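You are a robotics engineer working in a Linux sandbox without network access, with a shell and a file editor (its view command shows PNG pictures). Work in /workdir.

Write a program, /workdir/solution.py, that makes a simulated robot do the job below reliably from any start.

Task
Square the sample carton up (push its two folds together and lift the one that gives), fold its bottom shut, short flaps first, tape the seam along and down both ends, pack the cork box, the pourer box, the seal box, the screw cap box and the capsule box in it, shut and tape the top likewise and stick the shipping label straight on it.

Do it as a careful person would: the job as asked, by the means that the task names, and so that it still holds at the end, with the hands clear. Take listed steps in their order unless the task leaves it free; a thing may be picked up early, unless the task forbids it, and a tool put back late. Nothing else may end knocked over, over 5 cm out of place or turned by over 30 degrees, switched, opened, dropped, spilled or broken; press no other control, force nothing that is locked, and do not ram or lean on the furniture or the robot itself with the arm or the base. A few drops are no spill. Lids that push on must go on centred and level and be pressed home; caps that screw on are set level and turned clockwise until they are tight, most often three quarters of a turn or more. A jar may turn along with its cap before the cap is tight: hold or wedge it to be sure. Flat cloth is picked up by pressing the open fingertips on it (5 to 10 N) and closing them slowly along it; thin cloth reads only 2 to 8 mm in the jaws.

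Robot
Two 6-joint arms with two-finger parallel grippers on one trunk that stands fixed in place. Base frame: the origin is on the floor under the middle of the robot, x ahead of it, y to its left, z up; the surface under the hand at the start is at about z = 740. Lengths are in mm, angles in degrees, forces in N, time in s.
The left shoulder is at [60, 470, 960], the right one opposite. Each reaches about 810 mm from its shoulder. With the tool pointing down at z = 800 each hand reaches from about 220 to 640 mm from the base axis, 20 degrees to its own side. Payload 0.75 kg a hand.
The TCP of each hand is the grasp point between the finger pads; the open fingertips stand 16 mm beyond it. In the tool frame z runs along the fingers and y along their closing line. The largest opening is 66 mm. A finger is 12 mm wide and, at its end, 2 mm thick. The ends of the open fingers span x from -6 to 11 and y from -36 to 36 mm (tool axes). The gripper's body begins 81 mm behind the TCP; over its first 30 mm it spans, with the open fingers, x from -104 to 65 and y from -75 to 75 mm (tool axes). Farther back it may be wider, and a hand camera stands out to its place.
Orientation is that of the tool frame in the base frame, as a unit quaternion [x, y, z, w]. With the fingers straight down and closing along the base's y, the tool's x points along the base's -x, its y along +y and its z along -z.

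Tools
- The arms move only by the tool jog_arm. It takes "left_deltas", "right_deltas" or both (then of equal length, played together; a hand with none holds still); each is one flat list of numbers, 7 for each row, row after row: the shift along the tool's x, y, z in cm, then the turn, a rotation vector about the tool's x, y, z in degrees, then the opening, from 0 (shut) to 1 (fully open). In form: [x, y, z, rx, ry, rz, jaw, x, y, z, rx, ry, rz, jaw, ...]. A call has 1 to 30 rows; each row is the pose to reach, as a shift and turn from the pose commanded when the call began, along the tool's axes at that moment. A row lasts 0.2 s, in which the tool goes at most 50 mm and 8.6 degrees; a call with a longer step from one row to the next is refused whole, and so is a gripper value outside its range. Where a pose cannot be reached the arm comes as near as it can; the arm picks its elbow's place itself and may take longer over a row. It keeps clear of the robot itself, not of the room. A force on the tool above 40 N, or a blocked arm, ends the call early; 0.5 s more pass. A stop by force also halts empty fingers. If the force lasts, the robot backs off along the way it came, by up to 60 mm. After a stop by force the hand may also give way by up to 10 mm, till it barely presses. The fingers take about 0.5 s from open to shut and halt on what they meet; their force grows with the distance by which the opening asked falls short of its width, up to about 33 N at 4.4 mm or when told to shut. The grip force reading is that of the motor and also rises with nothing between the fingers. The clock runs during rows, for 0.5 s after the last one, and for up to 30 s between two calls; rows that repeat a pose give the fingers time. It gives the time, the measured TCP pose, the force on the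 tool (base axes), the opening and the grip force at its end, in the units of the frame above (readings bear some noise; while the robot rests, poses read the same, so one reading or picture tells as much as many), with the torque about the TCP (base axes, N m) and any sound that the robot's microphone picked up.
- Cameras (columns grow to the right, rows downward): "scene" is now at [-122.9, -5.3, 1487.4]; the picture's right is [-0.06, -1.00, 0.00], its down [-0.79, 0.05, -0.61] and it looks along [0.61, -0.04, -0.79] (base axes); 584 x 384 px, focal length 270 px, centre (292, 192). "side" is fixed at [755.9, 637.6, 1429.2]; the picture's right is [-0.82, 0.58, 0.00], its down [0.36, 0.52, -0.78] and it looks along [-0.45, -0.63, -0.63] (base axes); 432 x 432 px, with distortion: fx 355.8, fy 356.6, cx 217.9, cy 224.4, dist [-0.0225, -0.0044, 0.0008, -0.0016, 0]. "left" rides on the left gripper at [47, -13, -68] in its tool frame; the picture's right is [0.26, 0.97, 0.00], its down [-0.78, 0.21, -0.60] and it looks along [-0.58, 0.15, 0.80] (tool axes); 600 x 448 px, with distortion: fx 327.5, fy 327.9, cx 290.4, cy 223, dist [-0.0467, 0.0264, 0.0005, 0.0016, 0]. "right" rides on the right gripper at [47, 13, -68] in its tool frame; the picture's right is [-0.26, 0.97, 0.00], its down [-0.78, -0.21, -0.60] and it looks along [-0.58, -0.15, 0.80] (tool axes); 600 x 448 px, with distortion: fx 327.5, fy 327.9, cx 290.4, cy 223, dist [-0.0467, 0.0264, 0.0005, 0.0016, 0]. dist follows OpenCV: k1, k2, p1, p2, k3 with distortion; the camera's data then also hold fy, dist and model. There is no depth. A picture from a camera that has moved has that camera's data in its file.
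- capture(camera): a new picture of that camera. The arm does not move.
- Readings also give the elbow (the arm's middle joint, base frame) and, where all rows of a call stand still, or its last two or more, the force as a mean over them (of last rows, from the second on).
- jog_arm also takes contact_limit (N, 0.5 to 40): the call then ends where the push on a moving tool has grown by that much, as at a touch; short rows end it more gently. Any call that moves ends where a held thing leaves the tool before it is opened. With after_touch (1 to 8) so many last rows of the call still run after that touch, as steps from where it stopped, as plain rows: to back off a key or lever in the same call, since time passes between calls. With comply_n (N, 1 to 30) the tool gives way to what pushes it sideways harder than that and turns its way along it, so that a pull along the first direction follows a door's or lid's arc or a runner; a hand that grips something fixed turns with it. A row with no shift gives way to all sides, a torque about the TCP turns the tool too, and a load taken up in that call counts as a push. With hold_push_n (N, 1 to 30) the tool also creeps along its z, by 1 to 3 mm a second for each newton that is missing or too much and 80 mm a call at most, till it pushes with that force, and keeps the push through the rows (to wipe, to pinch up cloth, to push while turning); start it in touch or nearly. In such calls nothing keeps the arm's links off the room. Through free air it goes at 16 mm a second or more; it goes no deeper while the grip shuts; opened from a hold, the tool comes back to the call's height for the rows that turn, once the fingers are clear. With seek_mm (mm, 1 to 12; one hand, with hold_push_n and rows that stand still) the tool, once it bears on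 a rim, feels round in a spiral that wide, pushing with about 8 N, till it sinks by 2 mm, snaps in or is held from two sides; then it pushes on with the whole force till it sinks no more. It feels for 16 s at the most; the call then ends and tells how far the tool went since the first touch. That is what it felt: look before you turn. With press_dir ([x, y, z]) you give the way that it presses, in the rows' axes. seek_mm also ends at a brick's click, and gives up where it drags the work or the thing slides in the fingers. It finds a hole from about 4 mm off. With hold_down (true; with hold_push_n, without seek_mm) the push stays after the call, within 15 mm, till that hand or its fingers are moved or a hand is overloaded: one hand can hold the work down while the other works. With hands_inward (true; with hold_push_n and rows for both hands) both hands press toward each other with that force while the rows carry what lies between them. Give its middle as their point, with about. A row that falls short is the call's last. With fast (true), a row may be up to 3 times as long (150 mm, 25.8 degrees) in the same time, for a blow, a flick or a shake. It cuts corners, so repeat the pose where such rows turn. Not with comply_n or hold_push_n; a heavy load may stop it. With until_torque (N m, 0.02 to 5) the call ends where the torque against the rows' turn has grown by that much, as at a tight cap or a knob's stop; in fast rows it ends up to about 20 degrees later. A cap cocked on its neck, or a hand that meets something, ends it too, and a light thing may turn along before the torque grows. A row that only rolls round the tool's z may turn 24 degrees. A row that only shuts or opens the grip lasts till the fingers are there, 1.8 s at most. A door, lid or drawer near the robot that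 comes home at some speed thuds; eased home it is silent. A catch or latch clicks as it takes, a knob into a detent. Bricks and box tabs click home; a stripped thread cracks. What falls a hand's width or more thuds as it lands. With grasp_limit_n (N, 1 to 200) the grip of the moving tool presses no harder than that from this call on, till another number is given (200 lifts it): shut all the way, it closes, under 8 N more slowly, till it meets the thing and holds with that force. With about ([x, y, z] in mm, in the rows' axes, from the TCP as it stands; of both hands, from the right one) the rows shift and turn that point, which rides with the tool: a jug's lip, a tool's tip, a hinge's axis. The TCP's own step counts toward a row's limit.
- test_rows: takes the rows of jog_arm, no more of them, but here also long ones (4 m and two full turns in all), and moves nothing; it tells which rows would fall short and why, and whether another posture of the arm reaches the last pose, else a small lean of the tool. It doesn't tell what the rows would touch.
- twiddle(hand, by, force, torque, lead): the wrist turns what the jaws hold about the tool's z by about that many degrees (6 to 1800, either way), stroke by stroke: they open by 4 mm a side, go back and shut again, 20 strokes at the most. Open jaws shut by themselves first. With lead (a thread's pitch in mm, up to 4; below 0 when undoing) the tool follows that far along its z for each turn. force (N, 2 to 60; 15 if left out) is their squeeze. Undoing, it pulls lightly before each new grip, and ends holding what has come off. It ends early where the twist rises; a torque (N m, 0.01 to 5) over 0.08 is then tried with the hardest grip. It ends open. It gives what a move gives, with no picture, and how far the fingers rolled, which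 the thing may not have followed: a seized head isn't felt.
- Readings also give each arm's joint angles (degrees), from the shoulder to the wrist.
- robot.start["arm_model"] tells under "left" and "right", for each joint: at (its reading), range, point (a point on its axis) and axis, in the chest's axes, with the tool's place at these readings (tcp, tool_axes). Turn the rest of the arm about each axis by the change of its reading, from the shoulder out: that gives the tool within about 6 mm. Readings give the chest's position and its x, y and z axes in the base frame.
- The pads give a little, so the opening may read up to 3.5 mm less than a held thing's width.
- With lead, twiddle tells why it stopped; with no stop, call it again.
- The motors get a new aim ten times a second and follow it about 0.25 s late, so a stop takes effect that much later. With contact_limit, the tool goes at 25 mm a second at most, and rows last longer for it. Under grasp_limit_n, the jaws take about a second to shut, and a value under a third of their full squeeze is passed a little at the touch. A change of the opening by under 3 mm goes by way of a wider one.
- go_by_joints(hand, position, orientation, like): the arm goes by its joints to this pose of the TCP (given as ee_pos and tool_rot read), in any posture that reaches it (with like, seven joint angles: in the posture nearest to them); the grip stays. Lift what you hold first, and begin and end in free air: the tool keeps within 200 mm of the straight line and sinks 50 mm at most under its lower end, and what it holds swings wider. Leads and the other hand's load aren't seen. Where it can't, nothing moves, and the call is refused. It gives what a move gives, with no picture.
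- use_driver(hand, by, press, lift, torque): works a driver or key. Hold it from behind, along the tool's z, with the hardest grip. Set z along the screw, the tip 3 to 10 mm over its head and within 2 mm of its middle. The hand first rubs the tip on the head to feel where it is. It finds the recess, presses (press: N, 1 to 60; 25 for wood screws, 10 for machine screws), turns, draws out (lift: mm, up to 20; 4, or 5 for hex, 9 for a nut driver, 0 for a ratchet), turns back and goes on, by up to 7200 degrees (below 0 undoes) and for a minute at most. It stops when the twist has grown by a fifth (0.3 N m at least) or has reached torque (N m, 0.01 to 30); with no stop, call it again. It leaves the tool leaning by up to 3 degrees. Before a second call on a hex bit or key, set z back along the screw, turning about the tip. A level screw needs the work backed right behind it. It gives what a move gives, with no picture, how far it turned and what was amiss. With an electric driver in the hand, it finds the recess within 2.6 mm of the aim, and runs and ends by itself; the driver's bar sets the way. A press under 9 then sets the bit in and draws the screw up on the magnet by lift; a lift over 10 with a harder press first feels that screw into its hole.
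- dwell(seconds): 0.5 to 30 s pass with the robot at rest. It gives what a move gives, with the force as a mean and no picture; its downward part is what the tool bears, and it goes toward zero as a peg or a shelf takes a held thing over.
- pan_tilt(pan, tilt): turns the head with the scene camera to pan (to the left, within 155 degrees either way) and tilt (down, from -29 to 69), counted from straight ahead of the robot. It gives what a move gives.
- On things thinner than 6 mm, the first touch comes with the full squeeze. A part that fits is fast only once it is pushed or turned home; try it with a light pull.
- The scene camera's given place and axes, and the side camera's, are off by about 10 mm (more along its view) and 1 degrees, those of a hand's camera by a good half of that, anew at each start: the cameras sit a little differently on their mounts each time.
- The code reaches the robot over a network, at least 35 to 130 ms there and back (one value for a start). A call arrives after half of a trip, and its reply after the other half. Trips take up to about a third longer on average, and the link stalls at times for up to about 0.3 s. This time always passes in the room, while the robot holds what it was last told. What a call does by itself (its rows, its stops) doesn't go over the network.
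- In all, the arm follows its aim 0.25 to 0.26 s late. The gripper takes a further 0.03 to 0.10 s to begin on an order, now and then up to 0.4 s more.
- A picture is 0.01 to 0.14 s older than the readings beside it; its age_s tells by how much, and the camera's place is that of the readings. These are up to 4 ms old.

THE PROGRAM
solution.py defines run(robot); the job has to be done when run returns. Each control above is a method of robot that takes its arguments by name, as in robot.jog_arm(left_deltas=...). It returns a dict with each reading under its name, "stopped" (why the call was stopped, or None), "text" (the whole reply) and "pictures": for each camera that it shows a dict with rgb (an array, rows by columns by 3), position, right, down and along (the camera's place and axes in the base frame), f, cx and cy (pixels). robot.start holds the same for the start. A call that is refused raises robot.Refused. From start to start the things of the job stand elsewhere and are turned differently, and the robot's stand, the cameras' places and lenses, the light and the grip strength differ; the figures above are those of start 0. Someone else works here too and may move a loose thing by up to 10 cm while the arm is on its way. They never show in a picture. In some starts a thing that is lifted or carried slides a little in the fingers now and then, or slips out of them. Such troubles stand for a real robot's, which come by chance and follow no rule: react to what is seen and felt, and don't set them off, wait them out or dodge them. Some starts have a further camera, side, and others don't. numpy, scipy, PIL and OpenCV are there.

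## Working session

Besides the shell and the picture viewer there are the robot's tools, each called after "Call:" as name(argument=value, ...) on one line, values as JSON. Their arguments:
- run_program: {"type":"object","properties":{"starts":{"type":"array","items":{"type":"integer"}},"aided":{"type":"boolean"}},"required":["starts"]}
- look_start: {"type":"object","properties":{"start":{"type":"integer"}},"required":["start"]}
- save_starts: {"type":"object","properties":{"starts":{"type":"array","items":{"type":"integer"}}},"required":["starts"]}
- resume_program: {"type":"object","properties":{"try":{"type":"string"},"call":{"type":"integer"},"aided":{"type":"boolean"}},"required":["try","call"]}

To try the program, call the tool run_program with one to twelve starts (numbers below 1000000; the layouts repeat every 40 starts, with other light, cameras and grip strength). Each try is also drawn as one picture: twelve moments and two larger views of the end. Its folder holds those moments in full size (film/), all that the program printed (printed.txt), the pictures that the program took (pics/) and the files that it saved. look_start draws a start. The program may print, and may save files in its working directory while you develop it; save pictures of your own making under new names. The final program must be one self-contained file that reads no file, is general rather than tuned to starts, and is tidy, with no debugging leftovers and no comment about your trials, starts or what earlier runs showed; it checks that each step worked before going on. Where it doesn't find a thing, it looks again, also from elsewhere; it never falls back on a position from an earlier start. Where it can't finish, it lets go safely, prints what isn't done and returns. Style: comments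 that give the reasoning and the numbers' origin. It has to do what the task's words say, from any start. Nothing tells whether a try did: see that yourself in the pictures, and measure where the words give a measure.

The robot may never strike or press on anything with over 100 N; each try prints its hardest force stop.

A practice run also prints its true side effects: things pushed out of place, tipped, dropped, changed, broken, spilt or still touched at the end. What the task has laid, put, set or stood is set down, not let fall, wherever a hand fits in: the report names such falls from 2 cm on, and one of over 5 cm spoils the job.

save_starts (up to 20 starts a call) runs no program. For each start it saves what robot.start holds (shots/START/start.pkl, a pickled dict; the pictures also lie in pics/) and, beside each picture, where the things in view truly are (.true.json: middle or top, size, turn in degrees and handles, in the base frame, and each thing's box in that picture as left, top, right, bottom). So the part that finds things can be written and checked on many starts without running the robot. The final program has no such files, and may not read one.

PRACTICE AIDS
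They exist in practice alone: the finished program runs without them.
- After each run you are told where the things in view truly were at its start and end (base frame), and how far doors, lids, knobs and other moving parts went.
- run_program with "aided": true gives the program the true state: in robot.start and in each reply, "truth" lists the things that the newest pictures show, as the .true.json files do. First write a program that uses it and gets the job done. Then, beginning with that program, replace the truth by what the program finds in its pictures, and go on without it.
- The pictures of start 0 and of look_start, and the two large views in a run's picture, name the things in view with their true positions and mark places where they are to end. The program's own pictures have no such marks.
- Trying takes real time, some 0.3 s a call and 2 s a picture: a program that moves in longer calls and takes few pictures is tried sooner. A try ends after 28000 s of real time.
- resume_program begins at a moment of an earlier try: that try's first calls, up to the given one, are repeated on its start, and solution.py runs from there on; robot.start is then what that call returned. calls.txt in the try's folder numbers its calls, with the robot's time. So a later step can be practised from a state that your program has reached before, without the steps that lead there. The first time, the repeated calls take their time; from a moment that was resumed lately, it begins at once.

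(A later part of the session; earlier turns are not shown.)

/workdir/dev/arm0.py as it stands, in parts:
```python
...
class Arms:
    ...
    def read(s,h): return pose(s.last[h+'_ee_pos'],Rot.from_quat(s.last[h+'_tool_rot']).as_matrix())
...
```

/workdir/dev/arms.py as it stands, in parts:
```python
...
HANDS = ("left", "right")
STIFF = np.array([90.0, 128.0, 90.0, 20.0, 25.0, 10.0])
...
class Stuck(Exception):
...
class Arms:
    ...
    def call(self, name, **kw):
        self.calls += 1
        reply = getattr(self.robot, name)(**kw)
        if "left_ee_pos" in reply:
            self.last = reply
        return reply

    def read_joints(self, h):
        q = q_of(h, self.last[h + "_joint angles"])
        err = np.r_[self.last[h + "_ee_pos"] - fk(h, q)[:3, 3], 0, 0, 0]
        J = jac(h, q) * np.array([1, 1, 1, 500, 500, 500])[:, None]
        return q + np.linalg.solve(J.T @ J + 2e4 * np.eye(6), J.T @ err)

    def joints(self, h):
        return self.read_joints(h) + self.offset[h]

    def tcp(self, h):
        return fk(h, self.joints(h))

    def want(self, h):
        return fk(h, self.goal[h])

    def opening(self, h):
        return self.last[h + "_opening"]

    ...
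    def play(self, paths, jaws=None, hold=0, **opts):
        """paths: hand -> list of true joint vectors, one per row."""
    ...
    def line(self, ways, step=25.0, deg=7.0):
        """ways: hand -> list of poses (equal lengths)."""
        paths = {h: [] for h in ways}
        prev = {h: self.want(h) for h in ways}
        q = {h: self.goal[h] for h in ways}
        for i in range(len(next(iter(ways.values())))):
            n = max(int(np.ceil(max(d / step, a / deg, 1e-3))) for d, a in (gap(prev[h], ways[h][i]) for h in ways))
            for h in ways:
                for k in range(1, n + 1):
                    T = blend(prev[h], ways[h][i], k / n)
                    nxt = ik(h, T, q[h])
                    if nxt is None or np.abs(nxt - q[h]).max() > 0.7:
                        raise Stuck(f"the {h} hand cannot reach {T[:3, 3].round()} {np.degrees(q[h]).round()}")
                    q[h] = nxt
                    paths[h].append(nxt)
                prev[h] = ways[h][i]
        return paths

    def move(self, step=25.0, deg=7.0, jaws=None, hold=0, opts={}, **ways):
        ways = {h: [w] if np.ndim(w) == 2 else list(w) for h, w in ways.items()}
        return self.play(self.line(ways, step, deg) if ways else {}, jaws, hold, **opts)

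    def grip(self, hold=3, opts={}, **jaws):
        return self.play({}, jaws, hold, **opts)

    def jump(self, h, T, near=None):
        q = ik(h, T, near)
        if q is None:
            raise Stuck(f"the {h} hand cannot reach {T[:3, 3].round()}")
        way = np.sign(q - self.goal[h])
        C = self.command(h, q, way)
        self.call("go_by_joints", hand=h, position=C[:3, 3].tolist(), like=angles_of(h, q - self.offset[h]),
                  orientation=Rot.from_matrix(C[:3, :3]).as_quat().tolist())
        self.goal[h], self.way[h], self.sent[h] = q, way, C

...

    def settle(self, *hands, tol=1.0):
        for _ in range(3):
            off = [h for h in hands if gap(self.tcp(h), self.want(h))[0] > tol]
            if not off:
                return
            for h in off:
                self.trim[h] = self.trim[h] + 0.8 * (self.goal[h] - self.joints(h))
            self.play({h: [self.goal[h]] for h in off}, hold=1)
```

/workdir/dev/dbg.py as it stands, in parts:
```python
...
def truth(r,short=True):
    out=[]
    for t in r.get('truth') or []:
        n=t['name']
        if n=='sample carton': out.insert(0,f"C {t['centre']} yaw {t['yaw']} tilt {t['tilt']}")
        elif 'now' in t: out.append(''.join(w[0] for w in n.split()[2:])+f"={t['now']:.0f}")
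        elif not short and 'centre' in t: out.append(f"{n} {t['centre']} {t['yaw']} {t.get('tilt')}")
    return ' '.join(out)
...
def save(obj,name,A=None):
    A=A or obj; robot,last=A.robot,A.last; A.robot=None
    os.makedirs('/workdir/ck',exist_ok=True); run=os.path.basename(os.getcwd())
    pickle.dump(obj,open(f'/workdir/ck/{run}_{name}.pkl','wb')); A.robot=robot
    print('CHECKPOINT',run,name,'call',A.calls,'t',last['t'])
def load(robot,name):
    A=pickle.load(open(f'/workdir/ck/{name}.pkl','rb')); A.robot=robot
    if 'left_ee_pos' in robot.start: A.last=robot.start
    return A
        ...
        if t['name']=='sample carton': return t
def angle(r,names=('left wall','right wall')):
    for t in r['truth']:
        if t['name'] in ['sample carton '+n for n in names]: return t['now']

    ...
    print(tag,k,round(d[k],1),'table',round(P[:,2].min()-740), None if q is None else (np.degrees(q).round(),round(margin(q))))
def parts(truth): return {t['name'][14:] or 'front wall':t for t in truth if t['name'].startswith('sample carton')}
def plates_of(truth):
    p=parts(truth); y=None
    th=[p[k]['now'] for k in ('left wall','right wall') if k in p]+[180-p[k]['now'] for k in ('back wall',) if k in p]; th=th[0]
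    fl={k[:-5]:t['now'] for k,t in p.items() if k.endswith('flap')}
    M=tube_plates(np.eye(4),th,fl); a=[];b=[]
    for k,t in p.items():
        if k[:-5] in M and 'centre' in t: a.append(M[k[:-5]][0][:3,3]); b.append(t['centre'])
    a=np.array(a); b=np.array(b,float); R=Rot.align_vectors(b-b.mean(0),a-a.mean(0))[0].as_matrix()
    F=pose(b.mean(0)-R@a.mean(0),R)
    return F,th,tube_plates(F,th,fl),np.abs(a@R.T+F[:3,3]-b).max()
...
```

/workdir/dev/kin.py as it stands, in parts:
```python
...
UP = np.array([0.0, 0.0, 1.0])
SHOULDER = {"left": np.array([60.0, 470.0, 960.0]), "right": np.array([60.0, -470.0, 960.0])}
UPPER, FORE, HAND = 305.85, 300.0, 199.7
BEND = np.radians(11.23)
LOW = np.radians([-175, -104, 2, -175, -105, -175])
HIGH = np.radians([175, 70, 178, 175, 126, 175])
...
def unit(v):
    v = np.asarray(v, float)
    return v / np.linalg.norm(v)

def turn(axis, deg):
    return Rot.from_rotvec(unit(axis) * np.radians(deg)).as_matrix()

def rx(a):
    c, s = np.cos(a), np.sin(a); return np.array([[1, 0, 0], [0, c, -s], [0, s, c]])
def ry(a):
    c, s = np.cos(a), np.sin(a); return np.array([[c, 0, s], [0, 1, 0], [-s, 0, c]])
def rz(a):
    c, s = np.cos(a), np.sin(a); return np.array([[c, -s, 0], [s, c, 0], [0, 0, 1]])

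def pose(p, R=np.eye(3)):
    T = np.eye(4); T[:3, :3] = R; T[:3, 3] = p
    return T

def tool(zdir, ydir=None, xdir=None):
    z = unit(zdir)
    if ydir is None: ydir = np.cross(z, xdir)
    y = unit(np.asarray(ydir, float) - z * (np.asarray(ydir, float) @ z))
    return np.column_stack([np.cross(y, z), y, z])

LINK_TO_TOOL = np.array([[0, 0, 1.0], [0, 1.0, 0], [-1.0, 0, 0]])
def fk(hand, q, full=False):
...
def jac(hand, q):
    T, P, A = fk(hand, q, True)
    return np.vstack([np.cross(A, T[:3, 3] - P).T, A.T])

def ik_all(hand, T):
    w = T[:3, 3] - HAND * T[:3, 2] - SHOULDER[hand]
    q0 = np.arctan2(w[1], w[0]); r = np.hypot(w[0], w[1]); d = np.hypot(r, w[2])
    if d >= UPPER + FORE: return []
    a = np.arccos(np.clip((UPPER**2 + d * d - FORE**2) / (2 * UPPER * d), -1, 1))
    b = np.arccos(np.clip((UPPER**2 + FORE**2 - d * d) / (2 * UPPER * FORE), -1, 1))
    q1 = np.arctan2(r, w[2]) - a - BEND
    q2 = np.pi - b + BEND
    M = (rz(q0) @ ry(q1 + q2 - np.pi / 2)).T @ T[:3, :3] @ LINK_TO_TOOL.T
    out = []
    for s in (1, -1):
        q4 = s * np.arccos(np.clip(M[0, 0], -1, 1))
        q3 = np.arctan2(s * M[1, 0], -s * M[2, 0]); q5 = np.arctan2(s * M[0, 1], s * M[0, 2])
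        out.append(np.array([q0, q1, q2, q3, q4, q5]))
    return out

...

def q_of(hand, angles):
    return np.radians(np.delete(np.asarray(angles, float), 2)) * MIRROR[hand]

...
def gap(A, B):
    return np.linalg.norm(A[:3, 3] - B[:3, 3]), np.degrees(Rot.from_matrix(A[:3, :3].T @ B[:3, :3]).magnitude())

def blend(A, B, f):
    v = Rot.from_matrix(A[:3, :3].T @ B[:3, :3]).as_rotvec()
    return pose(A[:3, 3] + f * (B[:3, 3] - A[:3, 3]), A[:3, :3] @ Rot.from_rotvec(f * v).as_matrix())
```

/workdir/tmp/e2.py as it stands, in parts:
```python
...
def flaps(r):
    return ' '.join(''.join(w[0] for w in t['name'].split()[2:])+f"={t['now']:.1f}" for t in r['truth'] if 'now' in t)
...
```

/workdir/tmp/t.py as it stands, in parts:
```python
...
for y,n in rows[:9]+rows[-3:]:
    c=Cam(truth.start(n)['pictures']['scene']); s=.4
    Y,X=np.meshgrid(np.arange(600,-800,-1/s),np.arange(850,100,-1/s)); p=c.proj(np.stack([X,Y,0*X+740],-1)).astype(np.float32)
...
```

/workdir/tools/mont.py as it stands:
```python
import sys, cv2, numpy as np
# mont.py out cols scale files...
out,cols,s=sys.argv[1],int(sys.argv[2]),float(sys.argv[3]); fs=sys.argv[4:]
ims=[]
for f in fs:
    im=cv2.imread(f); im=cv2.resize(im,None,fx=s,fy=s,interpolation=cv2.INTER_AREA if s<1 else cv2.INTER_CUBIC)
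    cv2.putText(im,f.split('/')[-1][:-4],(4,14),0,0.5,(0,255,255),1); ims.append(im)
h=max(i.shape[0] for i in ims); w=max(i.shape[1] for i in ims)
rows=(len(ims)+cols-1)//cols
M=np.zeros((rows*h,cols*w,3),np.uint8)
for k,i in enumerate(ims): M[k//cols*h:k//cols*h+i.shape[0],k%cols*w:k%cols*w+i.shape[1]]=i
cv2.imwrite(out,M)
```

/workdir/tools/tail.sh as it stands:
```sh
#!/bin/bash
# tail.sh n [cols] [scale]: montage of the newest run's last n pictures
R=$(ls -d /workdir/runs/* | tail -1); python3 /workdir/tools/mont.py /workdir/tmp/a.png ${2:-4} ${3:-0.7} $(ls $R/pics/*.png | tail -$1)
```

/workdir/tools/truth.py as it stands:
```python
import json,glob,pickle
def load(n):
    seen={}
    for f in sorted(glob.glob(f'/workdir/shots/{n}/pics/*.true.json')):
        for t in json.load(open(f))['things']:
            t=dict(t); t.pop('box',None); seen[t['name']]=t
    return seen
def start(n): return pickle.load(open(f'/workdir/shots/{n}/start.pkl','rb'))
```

View /workdir/tmp/a.png

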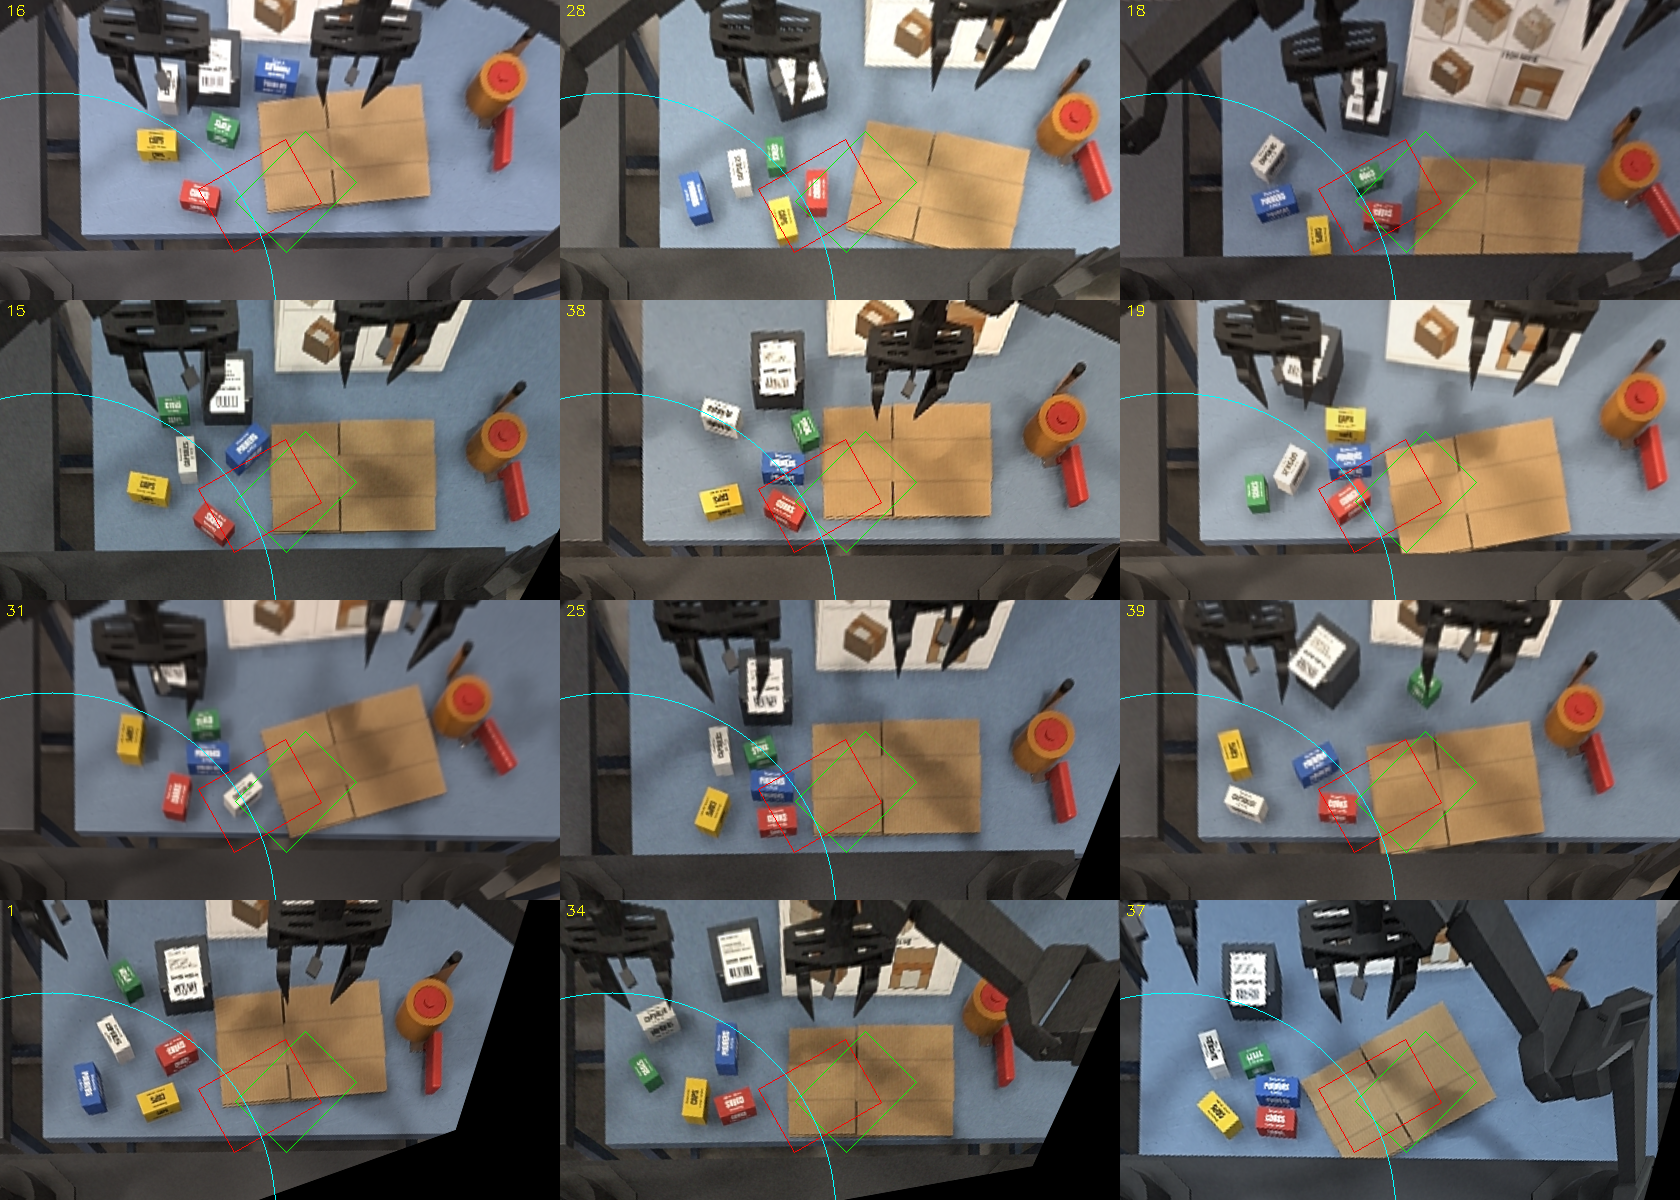

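```bash
cd /workdir
mkdir -p src && cp dev/kin.py dev/arms.py src/ && cd src && python3 - <<'E'
import re
s=open('kin.py').read()
a=s.index('def ik_all'); b=s.index('def q_of')
s=s[:a]+'''def wrist(hand, T):
    return T[:3, 3] - HAND * T[:3, 2] - SHOULDER[hand]

def ik(hand, T):
    w = wrist(hand, T)
    q0 = np.arctan2(w[1], w[0]); r = np.hypot(w[0], w[1]); d = np.hypot(r, w[2])
    if not 100 < d < UPPER + FORE - 2: return None
    a = np.arccos((UPPER**2 + d * d - FORE**2) / (2 * UPPER * d))
    b = np.arccos((UPPER**2 + FORE**2 - d * d) / (2 * UPPER * FORE))
    q1 = np.arctan2(r, w[2]) - a - BEND
    q2 = np.pi - b + BEND
    M = (rz(q0) @ ry(q1 + q2 - np.pi / 2)).T @ T[:3, :3] @ LINK_TO_TOOL.T
    return np.array([q0, q1, q2, np.arctan2(M[1, 0], -M[2, 0]), np.arccos(np.clip(M[0, 0], -1, 1)), np.arctan2(M[0, 1], M[0, 2])])

def margin(q):
    return np.degrees(min((q - LOW).min(), (HIGH - q).min()))

'''+s[b:]
s=s.replace('[-175, -104, 2, -175, -105, -175]','[-175, -104, 2, -175, 4, -175]')
s+='''
def shifted(T, by):
    return pose(T[:3, 3] + by, T[:3, :3])

def backed(T, by):
    return shifted(T, -by * T[:3, 2])

def swung(T, point, axis, deg):
    return pose(point, turn(axis, deg)) @ pose(-np.asarray(point)) @ T

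def apply(T, P):
    return np.asarray(P, float) @ T[:3, :3].T + T[:3, 3]

def inv(T):
    return pose(-T[:3, 3] @ T[:3, :3], T[:3, :3].T)

def sind(a):
    return np.sin(np.radians(a))

def cosd(a):
    return np.cos(np.radians(a))

def wrap(a, period=360):
    return (a + period / 2) % period - period / 2

def heading(v):
    return np.degrees(np.arctan2(v[1], v[0]))

def yawed(deg):
    return rz(np.radians(deg))

def aimed(azimuth, pitch, roll=0):
    """Tool axes for fingers that point along this azimuth and so far below level; at roll 0 the jaws close level and the hand camera hangs below."""
    return yawed(azimuth) @ ry(np.radians(pitch)) @ rx(np.radians(roll)) @ LINK_TO_TOOL

def tip_at(point, R, x=2.5, y=0):
    return pose(np.asarray(point) - R @ [x, y, 16], R)
'''
open('kin.py','w').write(s)
s=open('arms.py').read()
a=s.index('    def jump'); b=s.index('    def settle')
s=s[:a]+s[b:]
s=s.replace('''nxt = ik(h, T, q[h])
                    if nxt is None or np.abs(nxt - q[h]).max() > 0.7:''','''nxt = ik(h, T)
                    if nxt is None or margin(nxt - self.offset[h]) < -1 or np.abs(nxt - q[h]).max() > 0.9:''')
open('arms.py','w').write(s)
E
cat > body.py <<'E'
from kin import *
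from scipy.spatial.distance import cdist

TABLE = 740.0

def lattice(*ranges, step=15.0):
    axes = [np.linspace(a, b, max(2, int(np.ceil(abs(b - a) / step)) + 1)) for a, b in ranges]
    P = np.stack(np.meshgrid(*axes, indexing="ij"), -1).reshape(-1, 3)
    return P[np.any((P == P.min(0)) | (P == P.max(0)), 1)]

def finger_points():
    P = []
    for z in (16, 8, -2, -12, -23, -34, -45, -57):
        f = min((16 - z) / 61, 1)
        for x in np.linspace(-4 - 21 * f, 9 + 16 * f, 2 if f < 0.2 else 3):
            P += [[x, 0, z], [x, 2 + 25 * f, z]]
    return np.array(P)

FINGER = finger_points()
PALM = np.vstack([lattice((-22, 22), (-76, 76), (-92, -68), step=24), lattice((45, 65), (-22, 22), (-92, -64), step=22),
                  lattice((-112, -65), (-25, 25), (-135, -92), step=25), lattice((-65, 45), (-15, 15), (-125, -95), step=30),
                  lattice((-32, 32), (-36, 36), (-230, -92), step=36)])
LINK_RADIUS = 32.0

def hand_points(opening, spare=0):
    """The gripper's skin in the tool frame, without the last `spare` mm of the fingers."""
    F = FINGER[FINGER[:, 2] <= 16 - spare] + [0, opening / 2, 0]
    return np.vstack([F, F * [1, -1, 1], PALM])

def link_points(hand, q):
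    P = fk(hand, q, True)[1]
    return np.vstack([np.linspace(P[2], P[3], 9), np.linspace(P[0], P[2], 5)[1:-1]])

def skin(blocks, step=20.0):
    return np.vstack([apply(T, lattice(*[(-s / 2, s / 2) for s in size], step=step)) for T, size in blocks])

class Blocks:
    """Upright or turned cuboids, each a (pose of its middle, size)."""
    def __init__(self, blocks):
        self.axes = np.hstack([T[:3, :3] for T, _ in blocks])
        self.origin = np.hstack([T[:3, 3] @ T[:3, :3] for T, _ in blocks])
        self.half = np.hstack([size for _, size in blocks]) / 2

    def distances(self, P):
        d = (np.abs(P @ self.axes - self.origin) - self.half).reshape(len(P), -1, 3)
        out = np.maximum(d, 0)
        return np.sqrt(np.einsum("ijk,ijk->ij", out, out)) + np.minimum(d.max(2), 0)

    def distance(self, P):
        return self.distances(P).min()

FIXED = [(pose([600, 0, TABLE - 50]), [1000, 2400, 100]), (pose([-100, 0, 783]), [500, 1300, 100]),
         (pose([-190, 0, 1200]), [120, 120, 800]), (pose([30, 470, 875]), [190, 130, 90]), (pose([30, -470, 875]), [190, 130, 90])]

LENGTH, WIDTH, FLAP, CARD = 244.0, 173.0, 86.0, 3.2
LONG_WALL, SHORT_WALL = 101.0, 94.0
BOTTOM_UP, UPRIGHT = FLAP + LONG_WALL, CARD + LONG_WALL

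class Carton:
    """The squared carton standing on the table. u runs along the seam, away from the left arm; v across it; z up from the long flaps' creases."""
    def __init__(self, x, y, yaw, rim, flaps=(0, 0, 0, 0)):
        self.x, self.y, self.yaw, self.rim, self.flaps = x, y, yaw, rim, tuple(flaps)
        self.T = pose([x, y, TABLE + rim], yawed(yaw))
        self.u, self.v = self.T[:3, 0], self.T[:3, 1]

    def at(self, u, v, z):
        return apply(self.T, [u, v, z])

    def folded(self, *flaps):
        return Carton(self.x, self.y, self.yaw, self.rim, flaps)

    def placed(self, x, y, yaw):
        return Carton(x, y, yaw, self.rim, self.flaps)

    def hinge(self, k):
        """Frame on the crease of flap k (0, 1: short at -u, +u; 2, 3: long at -v, +v): x along it, y inward, z up."""
        p, a = (((-LENGTH / 2, 0, -3.5), -90), ((LENGTH / 2, 0, -3.5), 90), ((0, -WIDTH / 2, 0), 0), ((0, WIDTH / 2, 0), 180))[k]
        return self.T @ pose(p, yawed(a))

    def on_flap(self, k, angle, r, along=0, off=0):
        """The point on the outer face of flap k, r from its crease, when the flap is folded in by that angle; `along` is its v or u."""
        return apply(self.hinge(k) @ pose([0, 0, 0], rx(np.radians(-angle))), [along * (-1, 1, 1, -1)[k], -CARD - off, r])

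    def blocks(self):
        out = []
        for k, angle in enumerate(self.flaps):
            H, width, depth = self.hinge(k), (WIDTH, LENGTH)[k > 1], self.rim - 3.5 * (k < 2)
            out.append((H @ pose([0, -CARD / 2, -depth / 2]), [width, CARD, depth]))
            out.append((H @ pose([0, 0, 0], rx(np.radians(-angle))) @ pose([0, -CARD / 2, FLAP / 2]), [width - 4, CARD, FLAP]))
        return out

# Gun frame: origin in the roller's middle, x along the handle toward the roller, y to the side where the tape runs, z along the roller.
ROLLER = 12.0
GUN = [(pose([-229, -34, 0]), [132, 22, 28]), (pose([-103, -61, 0]), [107, 76, 58]), (pose([-103, -61, 0]), [76, 107, 58]),
       (pose([-22, -10, 0]), [68, 44, 56])]
E
cat > plan.py <<'E'
from arms import *
from body import *

REACH = 572.0
OTHER = {"left": "right", "right": "left"}
REST = {"left": np.radians([-10, -35, 105, 0, 75, 0]), "right": np.radians([10, -35, 105, 0, 75, 0])}

class Mover(Arms):
    def __init__(self, robot):
        super().__init__(robot)
        self.things = {}
        self.held = {h: np.zeros((0, 3)) for h in HANDS}

    def room(self, skip=(), **instead):
        things = {**self.things, **instead}
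        return Blocks(FIXED + [b for name, blocks in things.items() if name not in skip for b in blocks])

    def shape(self, h, opening=None, spare=0):
        return np.vstack([hand_points(66 * self.jaw[h] if opening is None else opening, spare), self.held[h]])

    def ease(self, h, poses):
        """The least reserve, in degrees or half-millimetres, that the arm has in joint travel and reach along these poses."""
        worst, last = 99.0, None
        for T in poses:
            q, d = ik(h, T), np.linalg.norm(wrist(h, T))
            if q is None or (last is not None and np.abs(q - last).max() > 2.6):
                return -50 - abs(d - 400) / 10
            worst, last = min(worst, margin(q - self.offset[h]), (REACH - d) / 2, (d - 215) / 2), q
        return worst

    def clearance(self, h, q, shape, room):
        return min(room.distance(apply(fk(h, q), shape)), room.distance(link_points(h, q)) - LINK_RADIUS)

    def apart(self, h, q, shape, q2=None):
        o = OTHER[h]
        q2 = self.goal[o] if q2 is None else q2
        mine, its = apply(fk(h, q), shape), apply(fk(o, q2), self.shape(o))
        a, b = link_points(h, q), link_points(o, q2)
        return min(cdist(mine, its).min() - 4, cdist(mine, b).min() - LINK_RADIUS, cdist(a, its).min() - LINK_RADIUS, cdist(a, b).min() - 2 * LINK_RADIUS)

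    def rate(self, h, poses, shape, rooms, floor=-99, other=None):
        worst = self.ease(h, poses)
        for i, T in enumerate(poses):
            if worst < max(floor, -40):
                break
            q = ik(h, T)
            worst = min(worst, self.clearance(h, q, shape, rooms[i] if isinstance(rooms, list) else rooms) - 3)
            if other is not None:
                worst = min(worst, self.apart(h, q, shape, other) - 8)
        return worst

    def choose(self, what, options, rate, enough=12.0):
        """The first of the options (best liked first) with enough reserve, or else the one with the most."""
        best, top = None, -99
        for option in options:
            value = rate(option, top)
            if value > top:
                best, top = option, value
            if top >= enough:
                break
        self.note(what, best, top)
        if top < -2:
            raise Stuck(f"no way to {what}")
        return best

    def note(self, what, best, top):
        print("  plan", what, best if np.size(np.array(best, object)) < 9 else "", round(top, 1))

    def route(self, h, goal, opening=None, skip=()):
        shape, room, start = self.shape(h, opening), self.room(skip), self.goal[h]
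        free = lambda q: min(self.clearance(h, q, shape, room), self.apart(h, q, shape) - 5)
        ends = [(fk(h, q)[:3, 3], free(q) - 1.5) for q in (start, goal)]

        def leg(a, b):
            reach = np.abs(b - a) @ [600, 600, 450, 200, 250, 120]
            for q in np.linspace(a, b, int(reach / 22) + 3)[1:-1]:
                need = min([22] + [gap_ + 0.15 * np.linalg.norm(fk(h, q)[:3, 3] - p) for p, gap_ in ends])
                if free(q) < need or margin(q - self.offset[h]) < -1:
                    return False
            return True

        def ways_out(q):
            T = fk(h, q)
            for up, back in ((0, 0), (50, 0), (30, 50), (110, 20), (80, 90), (190, 60)):
                via = ik(h, shifted(backed(T, back), up * UP))
                if via is not None and np.abs(via - q).max() < 1.2 and (up == 0 or leg(q, via)):
                    yield via
            for lift in (20, 40):
                via = q - np.radians([0, lift, 0, 0, 0, 0])
                if leg(q, via):
                    yield via

        if leg(start, goal):
            return [goal]
        outs, ins = list(ways_out(start)), list(ways_out(goal))
        for a, b in sorted(((a, b) for a in outs for b in ins), key=lambda ab: np.abs(np.diff([start, *ab, goal], axis=0)).max(1).sum()):
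            if leg(a, b):
                return [a, b, goal]
        rng = np.random.default_rng(0)
        for k in range(60):
            a, b = outs[rng.integers(len(outs))], ins[rng.integers(len(ins))]
            via = np.r_[REST[h][:3], (a + b)[3:] / 2] + np.radians(rng.normal(0, 1, 6) * [35, 15, 20, 30, 20, 30]) * (k > 0)
            if free(via) > 22 and leg(a, via) and leg(via, b):
                return [a, via, b, goal]
        raise Stuck(f"the {h} arm finds no free way to {fk(h, goal)[:3, 3].round()}")

    def go(self, h, target, jaw=None, pace=1.0, skip=()):
        goal = target if np.ndim(target) == 1 else ik(h, target)
        if goal is None or margin(goal - self.offset[h]) < -1:
            raise Stuck(f"the {h} hand cannot reach {np.round(target[:3, 3])}")
        path = [self.goal[h]]
        for q in self.route(h, goal, 66 * max(self.jaw[h], jaw or 0), skip):
            n = np.ceil(max(np.degrees(np.abs(q - path[-1])).max() / 7.5, gap(fk(h, q), fk(h, path[-1]))[0] / 42) / pace)
            path += list(np.linspace(path[-1], q, int(n) + 1)[1:])
        if len(path) > 1:
            path[-1:] = [0.75 * path[-1] + 0.25 * path[-2], path[-1]]
        stopped = self.play({h: path[1:] or path}, {} if jaw is None else {h: jaw})
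        if stopped:
            raise Stuck(f"the {h} arm met something on its way: {stopped}")
E
cat > ../dev/dbg2.py <<'E'
"""development helpers for the src/ modules: logging, checkpoints, truth"""
import sys; sys.path.insert(0,'/workdir/src')
import pickle, glob, os, time
from plan import *
np.set_printoptions(precision=1,suppress=True,linewidth=220,legacy='1.25')
CAL={8:{'right':([2.34,.14,-.35,-6.02,-.03,-.72],[1.65,3.24,.13,-.08,-.03,-.7]),'left':([.84,-.35,.45,-3.26,-1.66,.11],[.02,6.62,-6.75,-.18,-.38,.11])}}
LOG=[]
def shot(A,cam,tag=''):
    r=A.call('capture',camera=cam); p=r['pictures'][cam]
    LOG.append(dict(n=A.calls,tag=tag,cam=cam,pic=p,q={h:A.joints(h) for h in HANDS},raw={h:A.read_joints(h) for h in HANDS},truth=r.get('truth'),op={h:A.opening(h) for h in HANDS}))
    pickle.dump(LOG,open('log.pkl','wb'))
    return r
def save(A,name):
    robot=A.robot; A.robot=None; run=os.path.basename(os.getcwd())
    pickle.dump(A.__dict__,open(f'/workdir/ck/{run}_{name}.pkl','wb')); A.robot=robot
    print('CHECKPOINT',run,name,'call',A.calls,'t',A.last['t'])
def load(cls,robot,name):
    d=pickle.load(open(f'/workdir/ck/{name}.pkl','rb')); d=d if isinstance(d,dict) else d.__dict__
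    st=robot.start
    if 'left_ee_pos' not in st: robot.start=d['last']
    A=cls(robot); A.__dict__.update(d); A.robot=robot
    if 'left_ee_pos' in st: A.last=st
    return A
def push(A,h):
    q=A.joints(h); tau=STIFF*(q-A.goal[h])*1e3; J=jac(h,q); P=J[:3]+np.cross(J[3:].T,16*fk(h,q)[:3,2]).T
    w=np.array([1,1,1,.5,.5,.1])
    return np.linalg.lstsq(P.T*w[:,None],tau*w,rcond=None)[0]
def tube(wall,flaps):
    t=np.radians(wall); side=173*np.array([np.cos(t),0,np.sin(t)]); A,B=np.array([-122.,0,0]),np.array([122.,0,0]); out={}
    for name,a,b in (("front",A,B),("right",B,B+side),("back",B+side,A+side),("left",A+side,A)):
        x=unit(b-a); W=pose((a+b)/2,np.column_stack([x,[0,1,0],np.cross(x,[0,1,0])])); half=50.5 if name in('front','back') else 47.
        out[name+' wall']=W[:3,3]
        for end,s in (("top",1),("bottom",-1)):
            out[f'{name} {end} flap']=(W@pose([0,s*half,0],rx(s*np.radians(flaps.get(f'{name} {end} flap',0))))@pose([0,s*43,0]))[:3,3]
    return out
def parts(truth): return {t['name'][14:] or 'front wall':t for t in truth if t['name'].startswith('sample carton') and 'centre' in t}
def true_frame(truth):
    """frame of the tube's middle: x from left to right wall, y toward the top, z front to back"""
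    p=parts(truth); th=([p[k]['now'] for k in ('left wall','right wall') if k in p]+[180-p[k]['now'] for k in ('back wall',) if k in p]+[90])[0]
    fl={k:t['now'] for k,t in p.items() if k.endswith('flap')}; M=tube(th,fl); mid=(M['left wall']+M['right wall'])/2
    ks=[k for k in p if k in M]; a=np.array([M[k]-mid for k in ks]); b=np.array([p[k]['centre'] for k in ks],float)
    R=Rot.align_vectors(b-b.mean(0),a-a.mean(0))[0].as_matrix()
    return pose(b.mean(0)-R@a.mean(0),R),th,fl
def true_carton(truth):
    F,th,fl=true_frame(truth); up=F[2,1]>0; end='top' if up else 'bottom'
    names=['left','right']+(['back','front'] if up else ['front','back'])
    return Carton(F[0,3],F[1,3],heading(F[:3,0]),UPRIGHT if up else BOTTOM_UP,[fl.get(f'{n} {end} flap',-0.1) for n in names]),F,th
BOX={'cork':(90,50,38),'pourer':(100,48,40),'seal':(70,45,34),'screw cap':(92,50,36),'capsule':(85,42,40)}
def true_things(A,truth):
    for t in truth:
        n=t['name']
        if n.endswith(' box'): A.things[n[:-4]]=[(pose(t['centre'],yawed(t['yaw'])),BOX[n[:-4]])]
        if n=='label feeder': A.things['feeder']=[(pose(t['centre'],yawed(t['yaw'])),[125,160,80])]
        if n=='leaflet': A.things['leaflet']=[(pose(t['centre'],yawed(t['yaw'])),t['size'])]
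def state(A,tag,cam='scene'):
    r=shot(A,cam,tag); C,F,th=true_carton(r['truth'])
    print(A.calls,tag,*[f"{h[0]}F{push(A,h).round().astype(int).tolist()}".replace(' ','') for h in HANDS],f"c{F[:3,3].round().astype(int).tolist()} yaw {C.yaw:.1f} tilt {np.degrees(np.arccos(abs(F[2,1]))):.1f} th {th:.1f}",np.round(C.flaps).astype(int).tolist())
    return C,r
def gun_state(A,r,grip):
    for t in r['truth']:
        if 'gun' in t['name']:
            G=A.tcp('right')@inv(grip); c=apply(inv(G),t['centre'])-[-142,-52,0]
            return f"gun off {c.round()} op {A.opening('right')} F {push(A,'right').round()} e {gap(A.tcp('right'),A.want('right'))[1]:.1f}d"
    return f"no gun op {A.opening('right')} F {push(A,'right').round()}"
E
cd ..; python3 - <<'E'
import sys; sys.path[:0]=['tools']
import truth
t=truth.load(8)
for k in ('leaflet','label feeder','shipping label','red tape gun','cork box'): print(t.get(k))
t=truth.load(0)
for k in ('leaflet','label feeder','shipping label','red tape gun','cork box'): print(t.get(k))
E
```

```text
None
None
{'name': 'shipping label', 'centre': [605.0, 60.0, 815.0], 'size': [76.0, 114.0, 0.0], 'yaw': -90.0, 'tilt': 0, 'foot_top_z': [814.0, 816.0]}
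None
{'name': 'cork box', 'centre': [326.0, 32.0, 759.0], 'size': [90.0, 50.0, 38.0], 'yaw': -162.0, 'tilt': 0, 'foot_top_z': [740.0, 778.0]}
{'name': 'leaflet', 'centre': [709.0, -293.0, 873.0], 'size': [420.0, 193.0, 265.0], 'yaw': -88.0, 'tilt': 0, 'foot_top_z': [740.0, 1005.0]}
{'name': 'label feeder', 'centre': [559.0, 160.0, 777.0], 'size': [120.0, 118.0, 75.0], 'yaw': -63.0, 'tilt': 0, 'foot_top_z': [740.0, 815.0]}
{'name': 'shipping label', 'centre': [536.0, 148.0, 815.0], 'size': [76.0, 114.0, 0.0], 'yaw': -63.0, 'tilt': 0, 'foot_top_z': [814.0, 816.0]}
{'name': 'red tape gun', 'centre': [417.0, -508.0, 769.0], 'size': [307.0, 125.0, 58.0], 'yaw': 29.0, 'tilt': 0, 'foot_top_z': [740.0, 798.0], 'handles': [[344.0, -568.0, 769.0]]}
{'name': 'cork box', 'centre': [229.0, 158.0, 759.0], 'size': [90.0, 50.0, 38.0], 'yaw': 21.0, 'tilt': 0, 'foot_top_z': [740.0, 778.0]}
```

```bash
cd /workdir/src && cat > handle.py <<'E'
from plan import *
from itertools import product

SIDE = {"left": -1, "right": 1}

def middle(C):
    return C.T @ pose([0, 0, -LONG_WALL / 2])

def clasp(h, M, tilt, roll, press, low=0):
    """Both open fingertips on the end wall on this hand's side; M is the frame in the middle of the four walls."""
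    out = LENGTH / 2 + CARD - press + 6.5 * abs(sind(tilt))
    return M @ tip_at([SIDE[h] * out, 0, -low], aimed(90 + 90 * SIDE[h], tilt, roll))

def grip_on_gun(slant, at=-180):
    return pose([at, -34, 0], tool([cosd(slant), 0, sind(slant)], ydir=[0, 1, 0]))

def gun_over(C, u, z, lean, v=0):
    """The gun with its roller at (u, v, z) of the carton, on its way toward -u; lean 0 is nose down, above 0 the handle trails."""
    a, b = -cosd(lean) * UP - sind(lean) * C.u, sind(lean) * UP - cosd(lean) * C.u
    return pose(C.at(u, v, z), np.column_stack([a, b, np.cross(a, b)]))

def lying(x, y, yaw):
    return pose([x, y, TABLE + 29], yawed(yaw) @ np.diag([1, -1, -1]))
E
cd .. && cat > tmp/t.py <<'E'
import sys; sys.path[:0]=['/workdir/dev']
from dbg2 import *
from handle import *
class R: start={}
A=load(Mover,R,'033_start8_end')
C=Carton(389,-121,-110,BOTTOM_UP,[90]*4); C2=C.placed(370,-150,-45)
for h in HANDS:
    for t in (20,35):
        print(h,t,[round(A.ease(h,[clasp(h,middle(c),t,r,5)])) for c in (C,C2) for r in (0,180)])
g=grip_on_gun(46)
G=lying(474,-606,10)@pose([142,52,0]); print(np.degrees(ik('right',G@g)), np.degrees(A.goal['right']))
for u,z,l in ((160,-60,45),(137,-60,45),(137,0,45),(110,15,0),(0,15,0),(-110,15,-20),(-137,-60,-65),(-137,-60,-35)):
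    T=gun_over(C2,u,z,l)@g; print(u,z,l,np.degrees(ik('right',T)).round(),A.ease('right',[T]))
for az in (-45,-65,-85):
  T=tip_at(C2.at(-60,60,3),aimed(az,45)); print(A.ease('left',[T]))
E
python3 tmp/t.py
```

```text
left 20 [20, 19, 28, 37]
left 35 [20, 20, 23, 23]
right 20 [4, 3, 13, 12]
right 35 [13, 11, 19, 18]
[-37.2  29.2 130.  109.9  32.8  28.8] [ 65.7  20.5  65.1 -51.8  73.8 -76.5]
160 -60 45 [ -8.  35.  75.  63.  78. -52.] 28.748769016007145
137 -60 45 [ -6.  32.  81.  64.  76. -54.] 37.638341558198505
137 0 45 [ -6.  28.  75.  62.  80. -45.] 29.41978608451268
110 15 0 [ 21.  -5.  96.  23.  48. -33.] 44.489433418899495
0 15 0 [ 40. -11. 102.   5.  43.  -7.] 39.29219134819769
-110 15 -20 [ 78.  -0.  91. -43.  61.  36.] 54.315458458300526
-137 -60 -65 [ 99.  40.  73. -72.  88.  42.] 25.44681646783357
-137 -60 -35 [ 90.  15.  91. -59.  67.  51.] 53.7789374463033
25.99122257900107
20.893336962574555
34.30495759982864
```

```bash
cd /workdir && cat > solution.py <<'E'
import sys; sys.path[:0]=['/workdir/dev']
from dbg2 import *
from handle import *
def run(robot):
    A=load(Mover,robot,'033_start8_end'); A.calls=269
    C,r=state(A,'start'); true_things(A,r['truth']); A.things['carton']=C.blocks()
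    g1=pose([-62-142,14-52,0],tool([cosd(51),0,sind(51)],ydir=[0,-1,0])); G=lying(474,-606,10)@pose([142,52,0])
    A.held['right']=apply(inv(g1),skin(GUN,30))
    A.go('right',shifted(G@g1,[0,0,70]),pace=.7); A.move(right=shifted(G@g1,[0,0,3]),step=10)
    A.load['right']=None; A.held['right']=np.zeros((0,3)); A.grip(right=1.); A.move(right=backed(A.want('right'),70))
    C,r=state(A,'gun down'); print([t for t in r['truth'] if 'gun' in t['name']])
    for h in HANDS: A.go(h,clasp(h,middle(C),30,0,-30),jaw=1.)
    A.move(**{h:clasp(h,middle(C),30,0,8) for h in HANDS},step=10); state(A,'clasp')
    C2=C.placed(370,-150,-45); Ms=[shifted(middle(C),15*UP)]+[shifted(blend(middle(C),middle(C2),f),15*UP) for f in np.linspace(0,1,8)[1:]]+[middle(C2)]
    A.move(**{h:[clasp(h,M,30,0,8) for M in Ms] for h in HANDS},step=12,deg=4); state(A,'carried')
    A.move(**{h:clasp(h,middle(C2),30,0,-30) for h in HANDS},step=10); C,r=state(A,'free'); A.things['carton']=C.blocks()
    A.go('left',tip_at(C.at(-40,62,30),aimed(-85,45)),jaw=0.)
    A.load['left']=(-10,np.array([0,0,16.])); A.move(left=tip_at(C.at(-40,62,3),aimed(-85,45),x=9),step=8); C,r=state(A,'held')
    t=[t for t in r['truth'] if 'gun' in t['name']]; G=lying(*t[0]['centre'][:2],t[0]['yaw'])@pose([142,52,0]) if t else G
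    A.things['gun']=[(G@T,s) for T,s in GUN]
    g=grip_on_gun(52,-182); A.go('right',shifted(G@g,[0,0,60]),jaw=.8); shot(A,'right')
    A.move(right=G@g,step=10); A.grip(right=0.,hold=5); r=shot(A,'right'); print(gun_state(A,r,g))
    save(A,'grip')
    A.load['right']=(3,apply(inv(g),[-110,-50,0]))
    for z in (25,50,90):
        A.move(right=shifted(G@g,[0,0,z]),step=10); r=shot(A,'scene'); print(z,gun_state(A,r,g),[t['tilt'] for t in r['truth'] if 'gun' in t['name']])
    shot(A,'side'); shot(A,'right'); save(A,'end')
E
```

```text
(no output)
```

Call:
resume_program(try="033_start8", call=269, aided=true)

```text
start 8: the program crashed; ended at 300 s after 11 calls; force stops 0; side effects: sample carton right is still touched; picture: runs/035_start8/film.png
truly, at the start (base frame, mm): sample carton middle [445.0, -165.0, 742.0], turned -90.0 degrees; cork box middle [326.0, 32.0, 759.0], turned -162.0 degrees; sample carton inside top [400.0, -165.0, 828.0], turned -90.0 degrees; pourer box middle [420.0, 50.0, 760.0], turned -93.0 degrees; seal box middle [342.0, 160.0, 757.0], turned -141.0 degrees; screw cap box middle [372.0, 253.0, 758.0], turned -11.0 degrees; capsule box middle [498.0, 204.0, 760.0], turned -21.0 degrees; shipping label middle [605.0, 60.0, 815.0], turned -90.0 degrees; sample carton left bottom flap middle [355.0, -130.0, 749.0], turned to 0.0 degrees (shut 90.0, open 0.0); sample carton front bottom flap middle [351.0, -165.0, 742.0], turned to 0.0 degrees (shut 90.0, open 0.0); sample carton left wall middle [445.0, -130.0, 749.0], turned to 2.0 degrees (shut 90.0, open 0.0); sample carton left top flap middle [535.0, -130.0, 749.0], turned to 0.0 degrees (shut 90.0, open 0.0); sample carton back bottom flap middle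 [351.0, -335.0, 752.0], turned to 0.0 degrees (shut 90.0, open 0.0); sample carton front top flap middle [539.0, -165.0, 742.0], turned to 0.0 degrees (shut 90.0, open 0.0); sample carton back wall middle [445.0, -335.0, 752.0], turned to 178.0 degrees (shut 90.0, open 0.0); sample carton right bottom flap middle [355.0, -370.0, 745.0], turned to -0.0 degrees (shut 90.0, open 0.0)
truly, at the end (base frame, mm): sample carton middle [312.0, -84.0, 876.0], turned -111.0 degrees; cork box middle [322.0, 53.0, 759.0], turned -155.0 degrees; sample carton inside top [393.0, -114.0, 921.0], turned -111.0 degrees; pourer box middle [424.0, 74.0, 760.0], turned -90.0 degrees; seal box middle [342.0, 160.0, 757.0], turned -141.0 degrees; screw cap box middle [372.0, 253.0, 758.0], turned -11.0 degrees; capsule box middle [498.0, 204.0, 760.0], turned -21.0 degrees; shipping label middle [605.0, 60.0, 815.0], turned -90.0 degrees; sample carton right wall middle [350.0, -228.0, 876.0], turned to 89.9 degrees (shut 90.0, open 0.0); sample carton left bottom flap middle [421.0, -41.0, 923.0], turned to 89.7 degrees (shut 90.0, open 0.0); sample carton right bottom flap middle [365.0, -188.0, 923.0], turned to 89.7 degrees (shut 90.0, open 0.0); sample carton left wall middle [436.0, 0.0, 876.0], turned to 89.9 degrees (shut 90.0, open 0.0); sample carton right top flap middle [350.0, -228.0, 787.0], turned to -0.0 degrees (shut 90.0, open 0.0); sample carton back bottom flap middle [434.0, -130.0, 927.0], turned to 89.8 degrees (shut 90.0, open 0.0); sample carton front bottom flap middle [352.0, -99.0, 927.0], turned to 90.0 degrees (shut 90.0, open 0.0); sample carton back wall middle [474.0, -145.0, 876.0], turned to 90.1 degrees (shut 90.0, open 0.0)
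truly, parts that move: sample carton left bottom flap turns from 90 (shut) to 0 (open) degrees: 0 at the start, 0 to 89.7 on the way, 89.7 at the end; sample carton front bottom flap turns from 90 (shut) to 0 (open) degrees: 0 at the start, 0 to 90 on the way, 90 at the end; sample carton left wall turns from 90 (shut) to 0 (open) degrees: 2 at the start, 2 to 89.9 on the way, 89.9 at the end; sample carton left top flap turns from 90 (shut) to 0 (open) degrees: 0 at the start, 0 to 0 on the way, 0 at the end; sample carton back bottom flap turns from 90 (shut) to 0 (open) degrees: 0 at the start, 0 to 89.8 on the way, 89.8 at the end; sample carton front top flap turns from 90 (shut) to 0 (open) degrees: 0 at the start, 0 to 0 on the way, 0 at the end; sample carton back wall turns from 90 (shut) to 0 (open) degrees: 178 at the start, 90.1 to 178 on the way, 90.1 at the end; sample carton right bottom flap turns from 90 (shut) to 0 (open) degrees: -0 at the start, -0 to 89.7 on the way, 89.7 at the end
270 start lF[-23,32,9] rF[4,3,2] c[389, -121, 876] yaw -110.3 tilt 0.1 th 89.9 [90, 90, 90, 90]
276 gun down lF[-24,33,9] rF[0,0,1] c[389, -122, 876] yaw -110.2 tilt 0.1 th 89.9 [90, 0, 90, 90]
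[{'name': 'red tape gun', 'centre': [481.0, -608.0, 769.0], 'size': [307.0, 125.0, 58.0], 'yaw': 14.0, 'tilt': 0, 'foot_top_z': [740.0, 798.0], 'handles': [[394.0, -648.0, 769.0]]}]
280 clasp lF[-4,3,12] rF[0,-2,0] c[393, -114, 876] yaw -110.6 tilt 0.0 th 89.9 [90, 90, 90, 90]
Traceback (most recent call last):
  File "solution.py", line 15, in run
    A.move(**{h:[clasp(h,M,30,0,8) for M in Ms] for h in HANDS},step=12,deg=4); state(A,'carried')
    ~~~~~~^^^^^^^^^^^^^^^^^^^^^^^^^^^^^^^^^^^^^^^^^^^^^^^^^^^^^^^^^^^^^^^^^^^^
  File "/workdir/src/arms.py", line 126, in move
    return self.play(self.line(ways, step, deg) if ways else {}, jaws, hold, **opts)
                     ~~~~~~~~~^^^^^^^^^^^^^^^^^
  File "/workdir/src/arms.py", line 118, in line
    raise Stuck(f"the {h} hand cannot reach {T[:3, 3].round()} {np.degrees(q[h]).round()}")
arms.Stuck: the left hand cannot reach [309. -28. 902.] [ -62.   23.  112. -175.   15.  176.]
```

```bash
cd /workdir && tools/tail.sh 9 3 0.9
```

```text
(no output)
```

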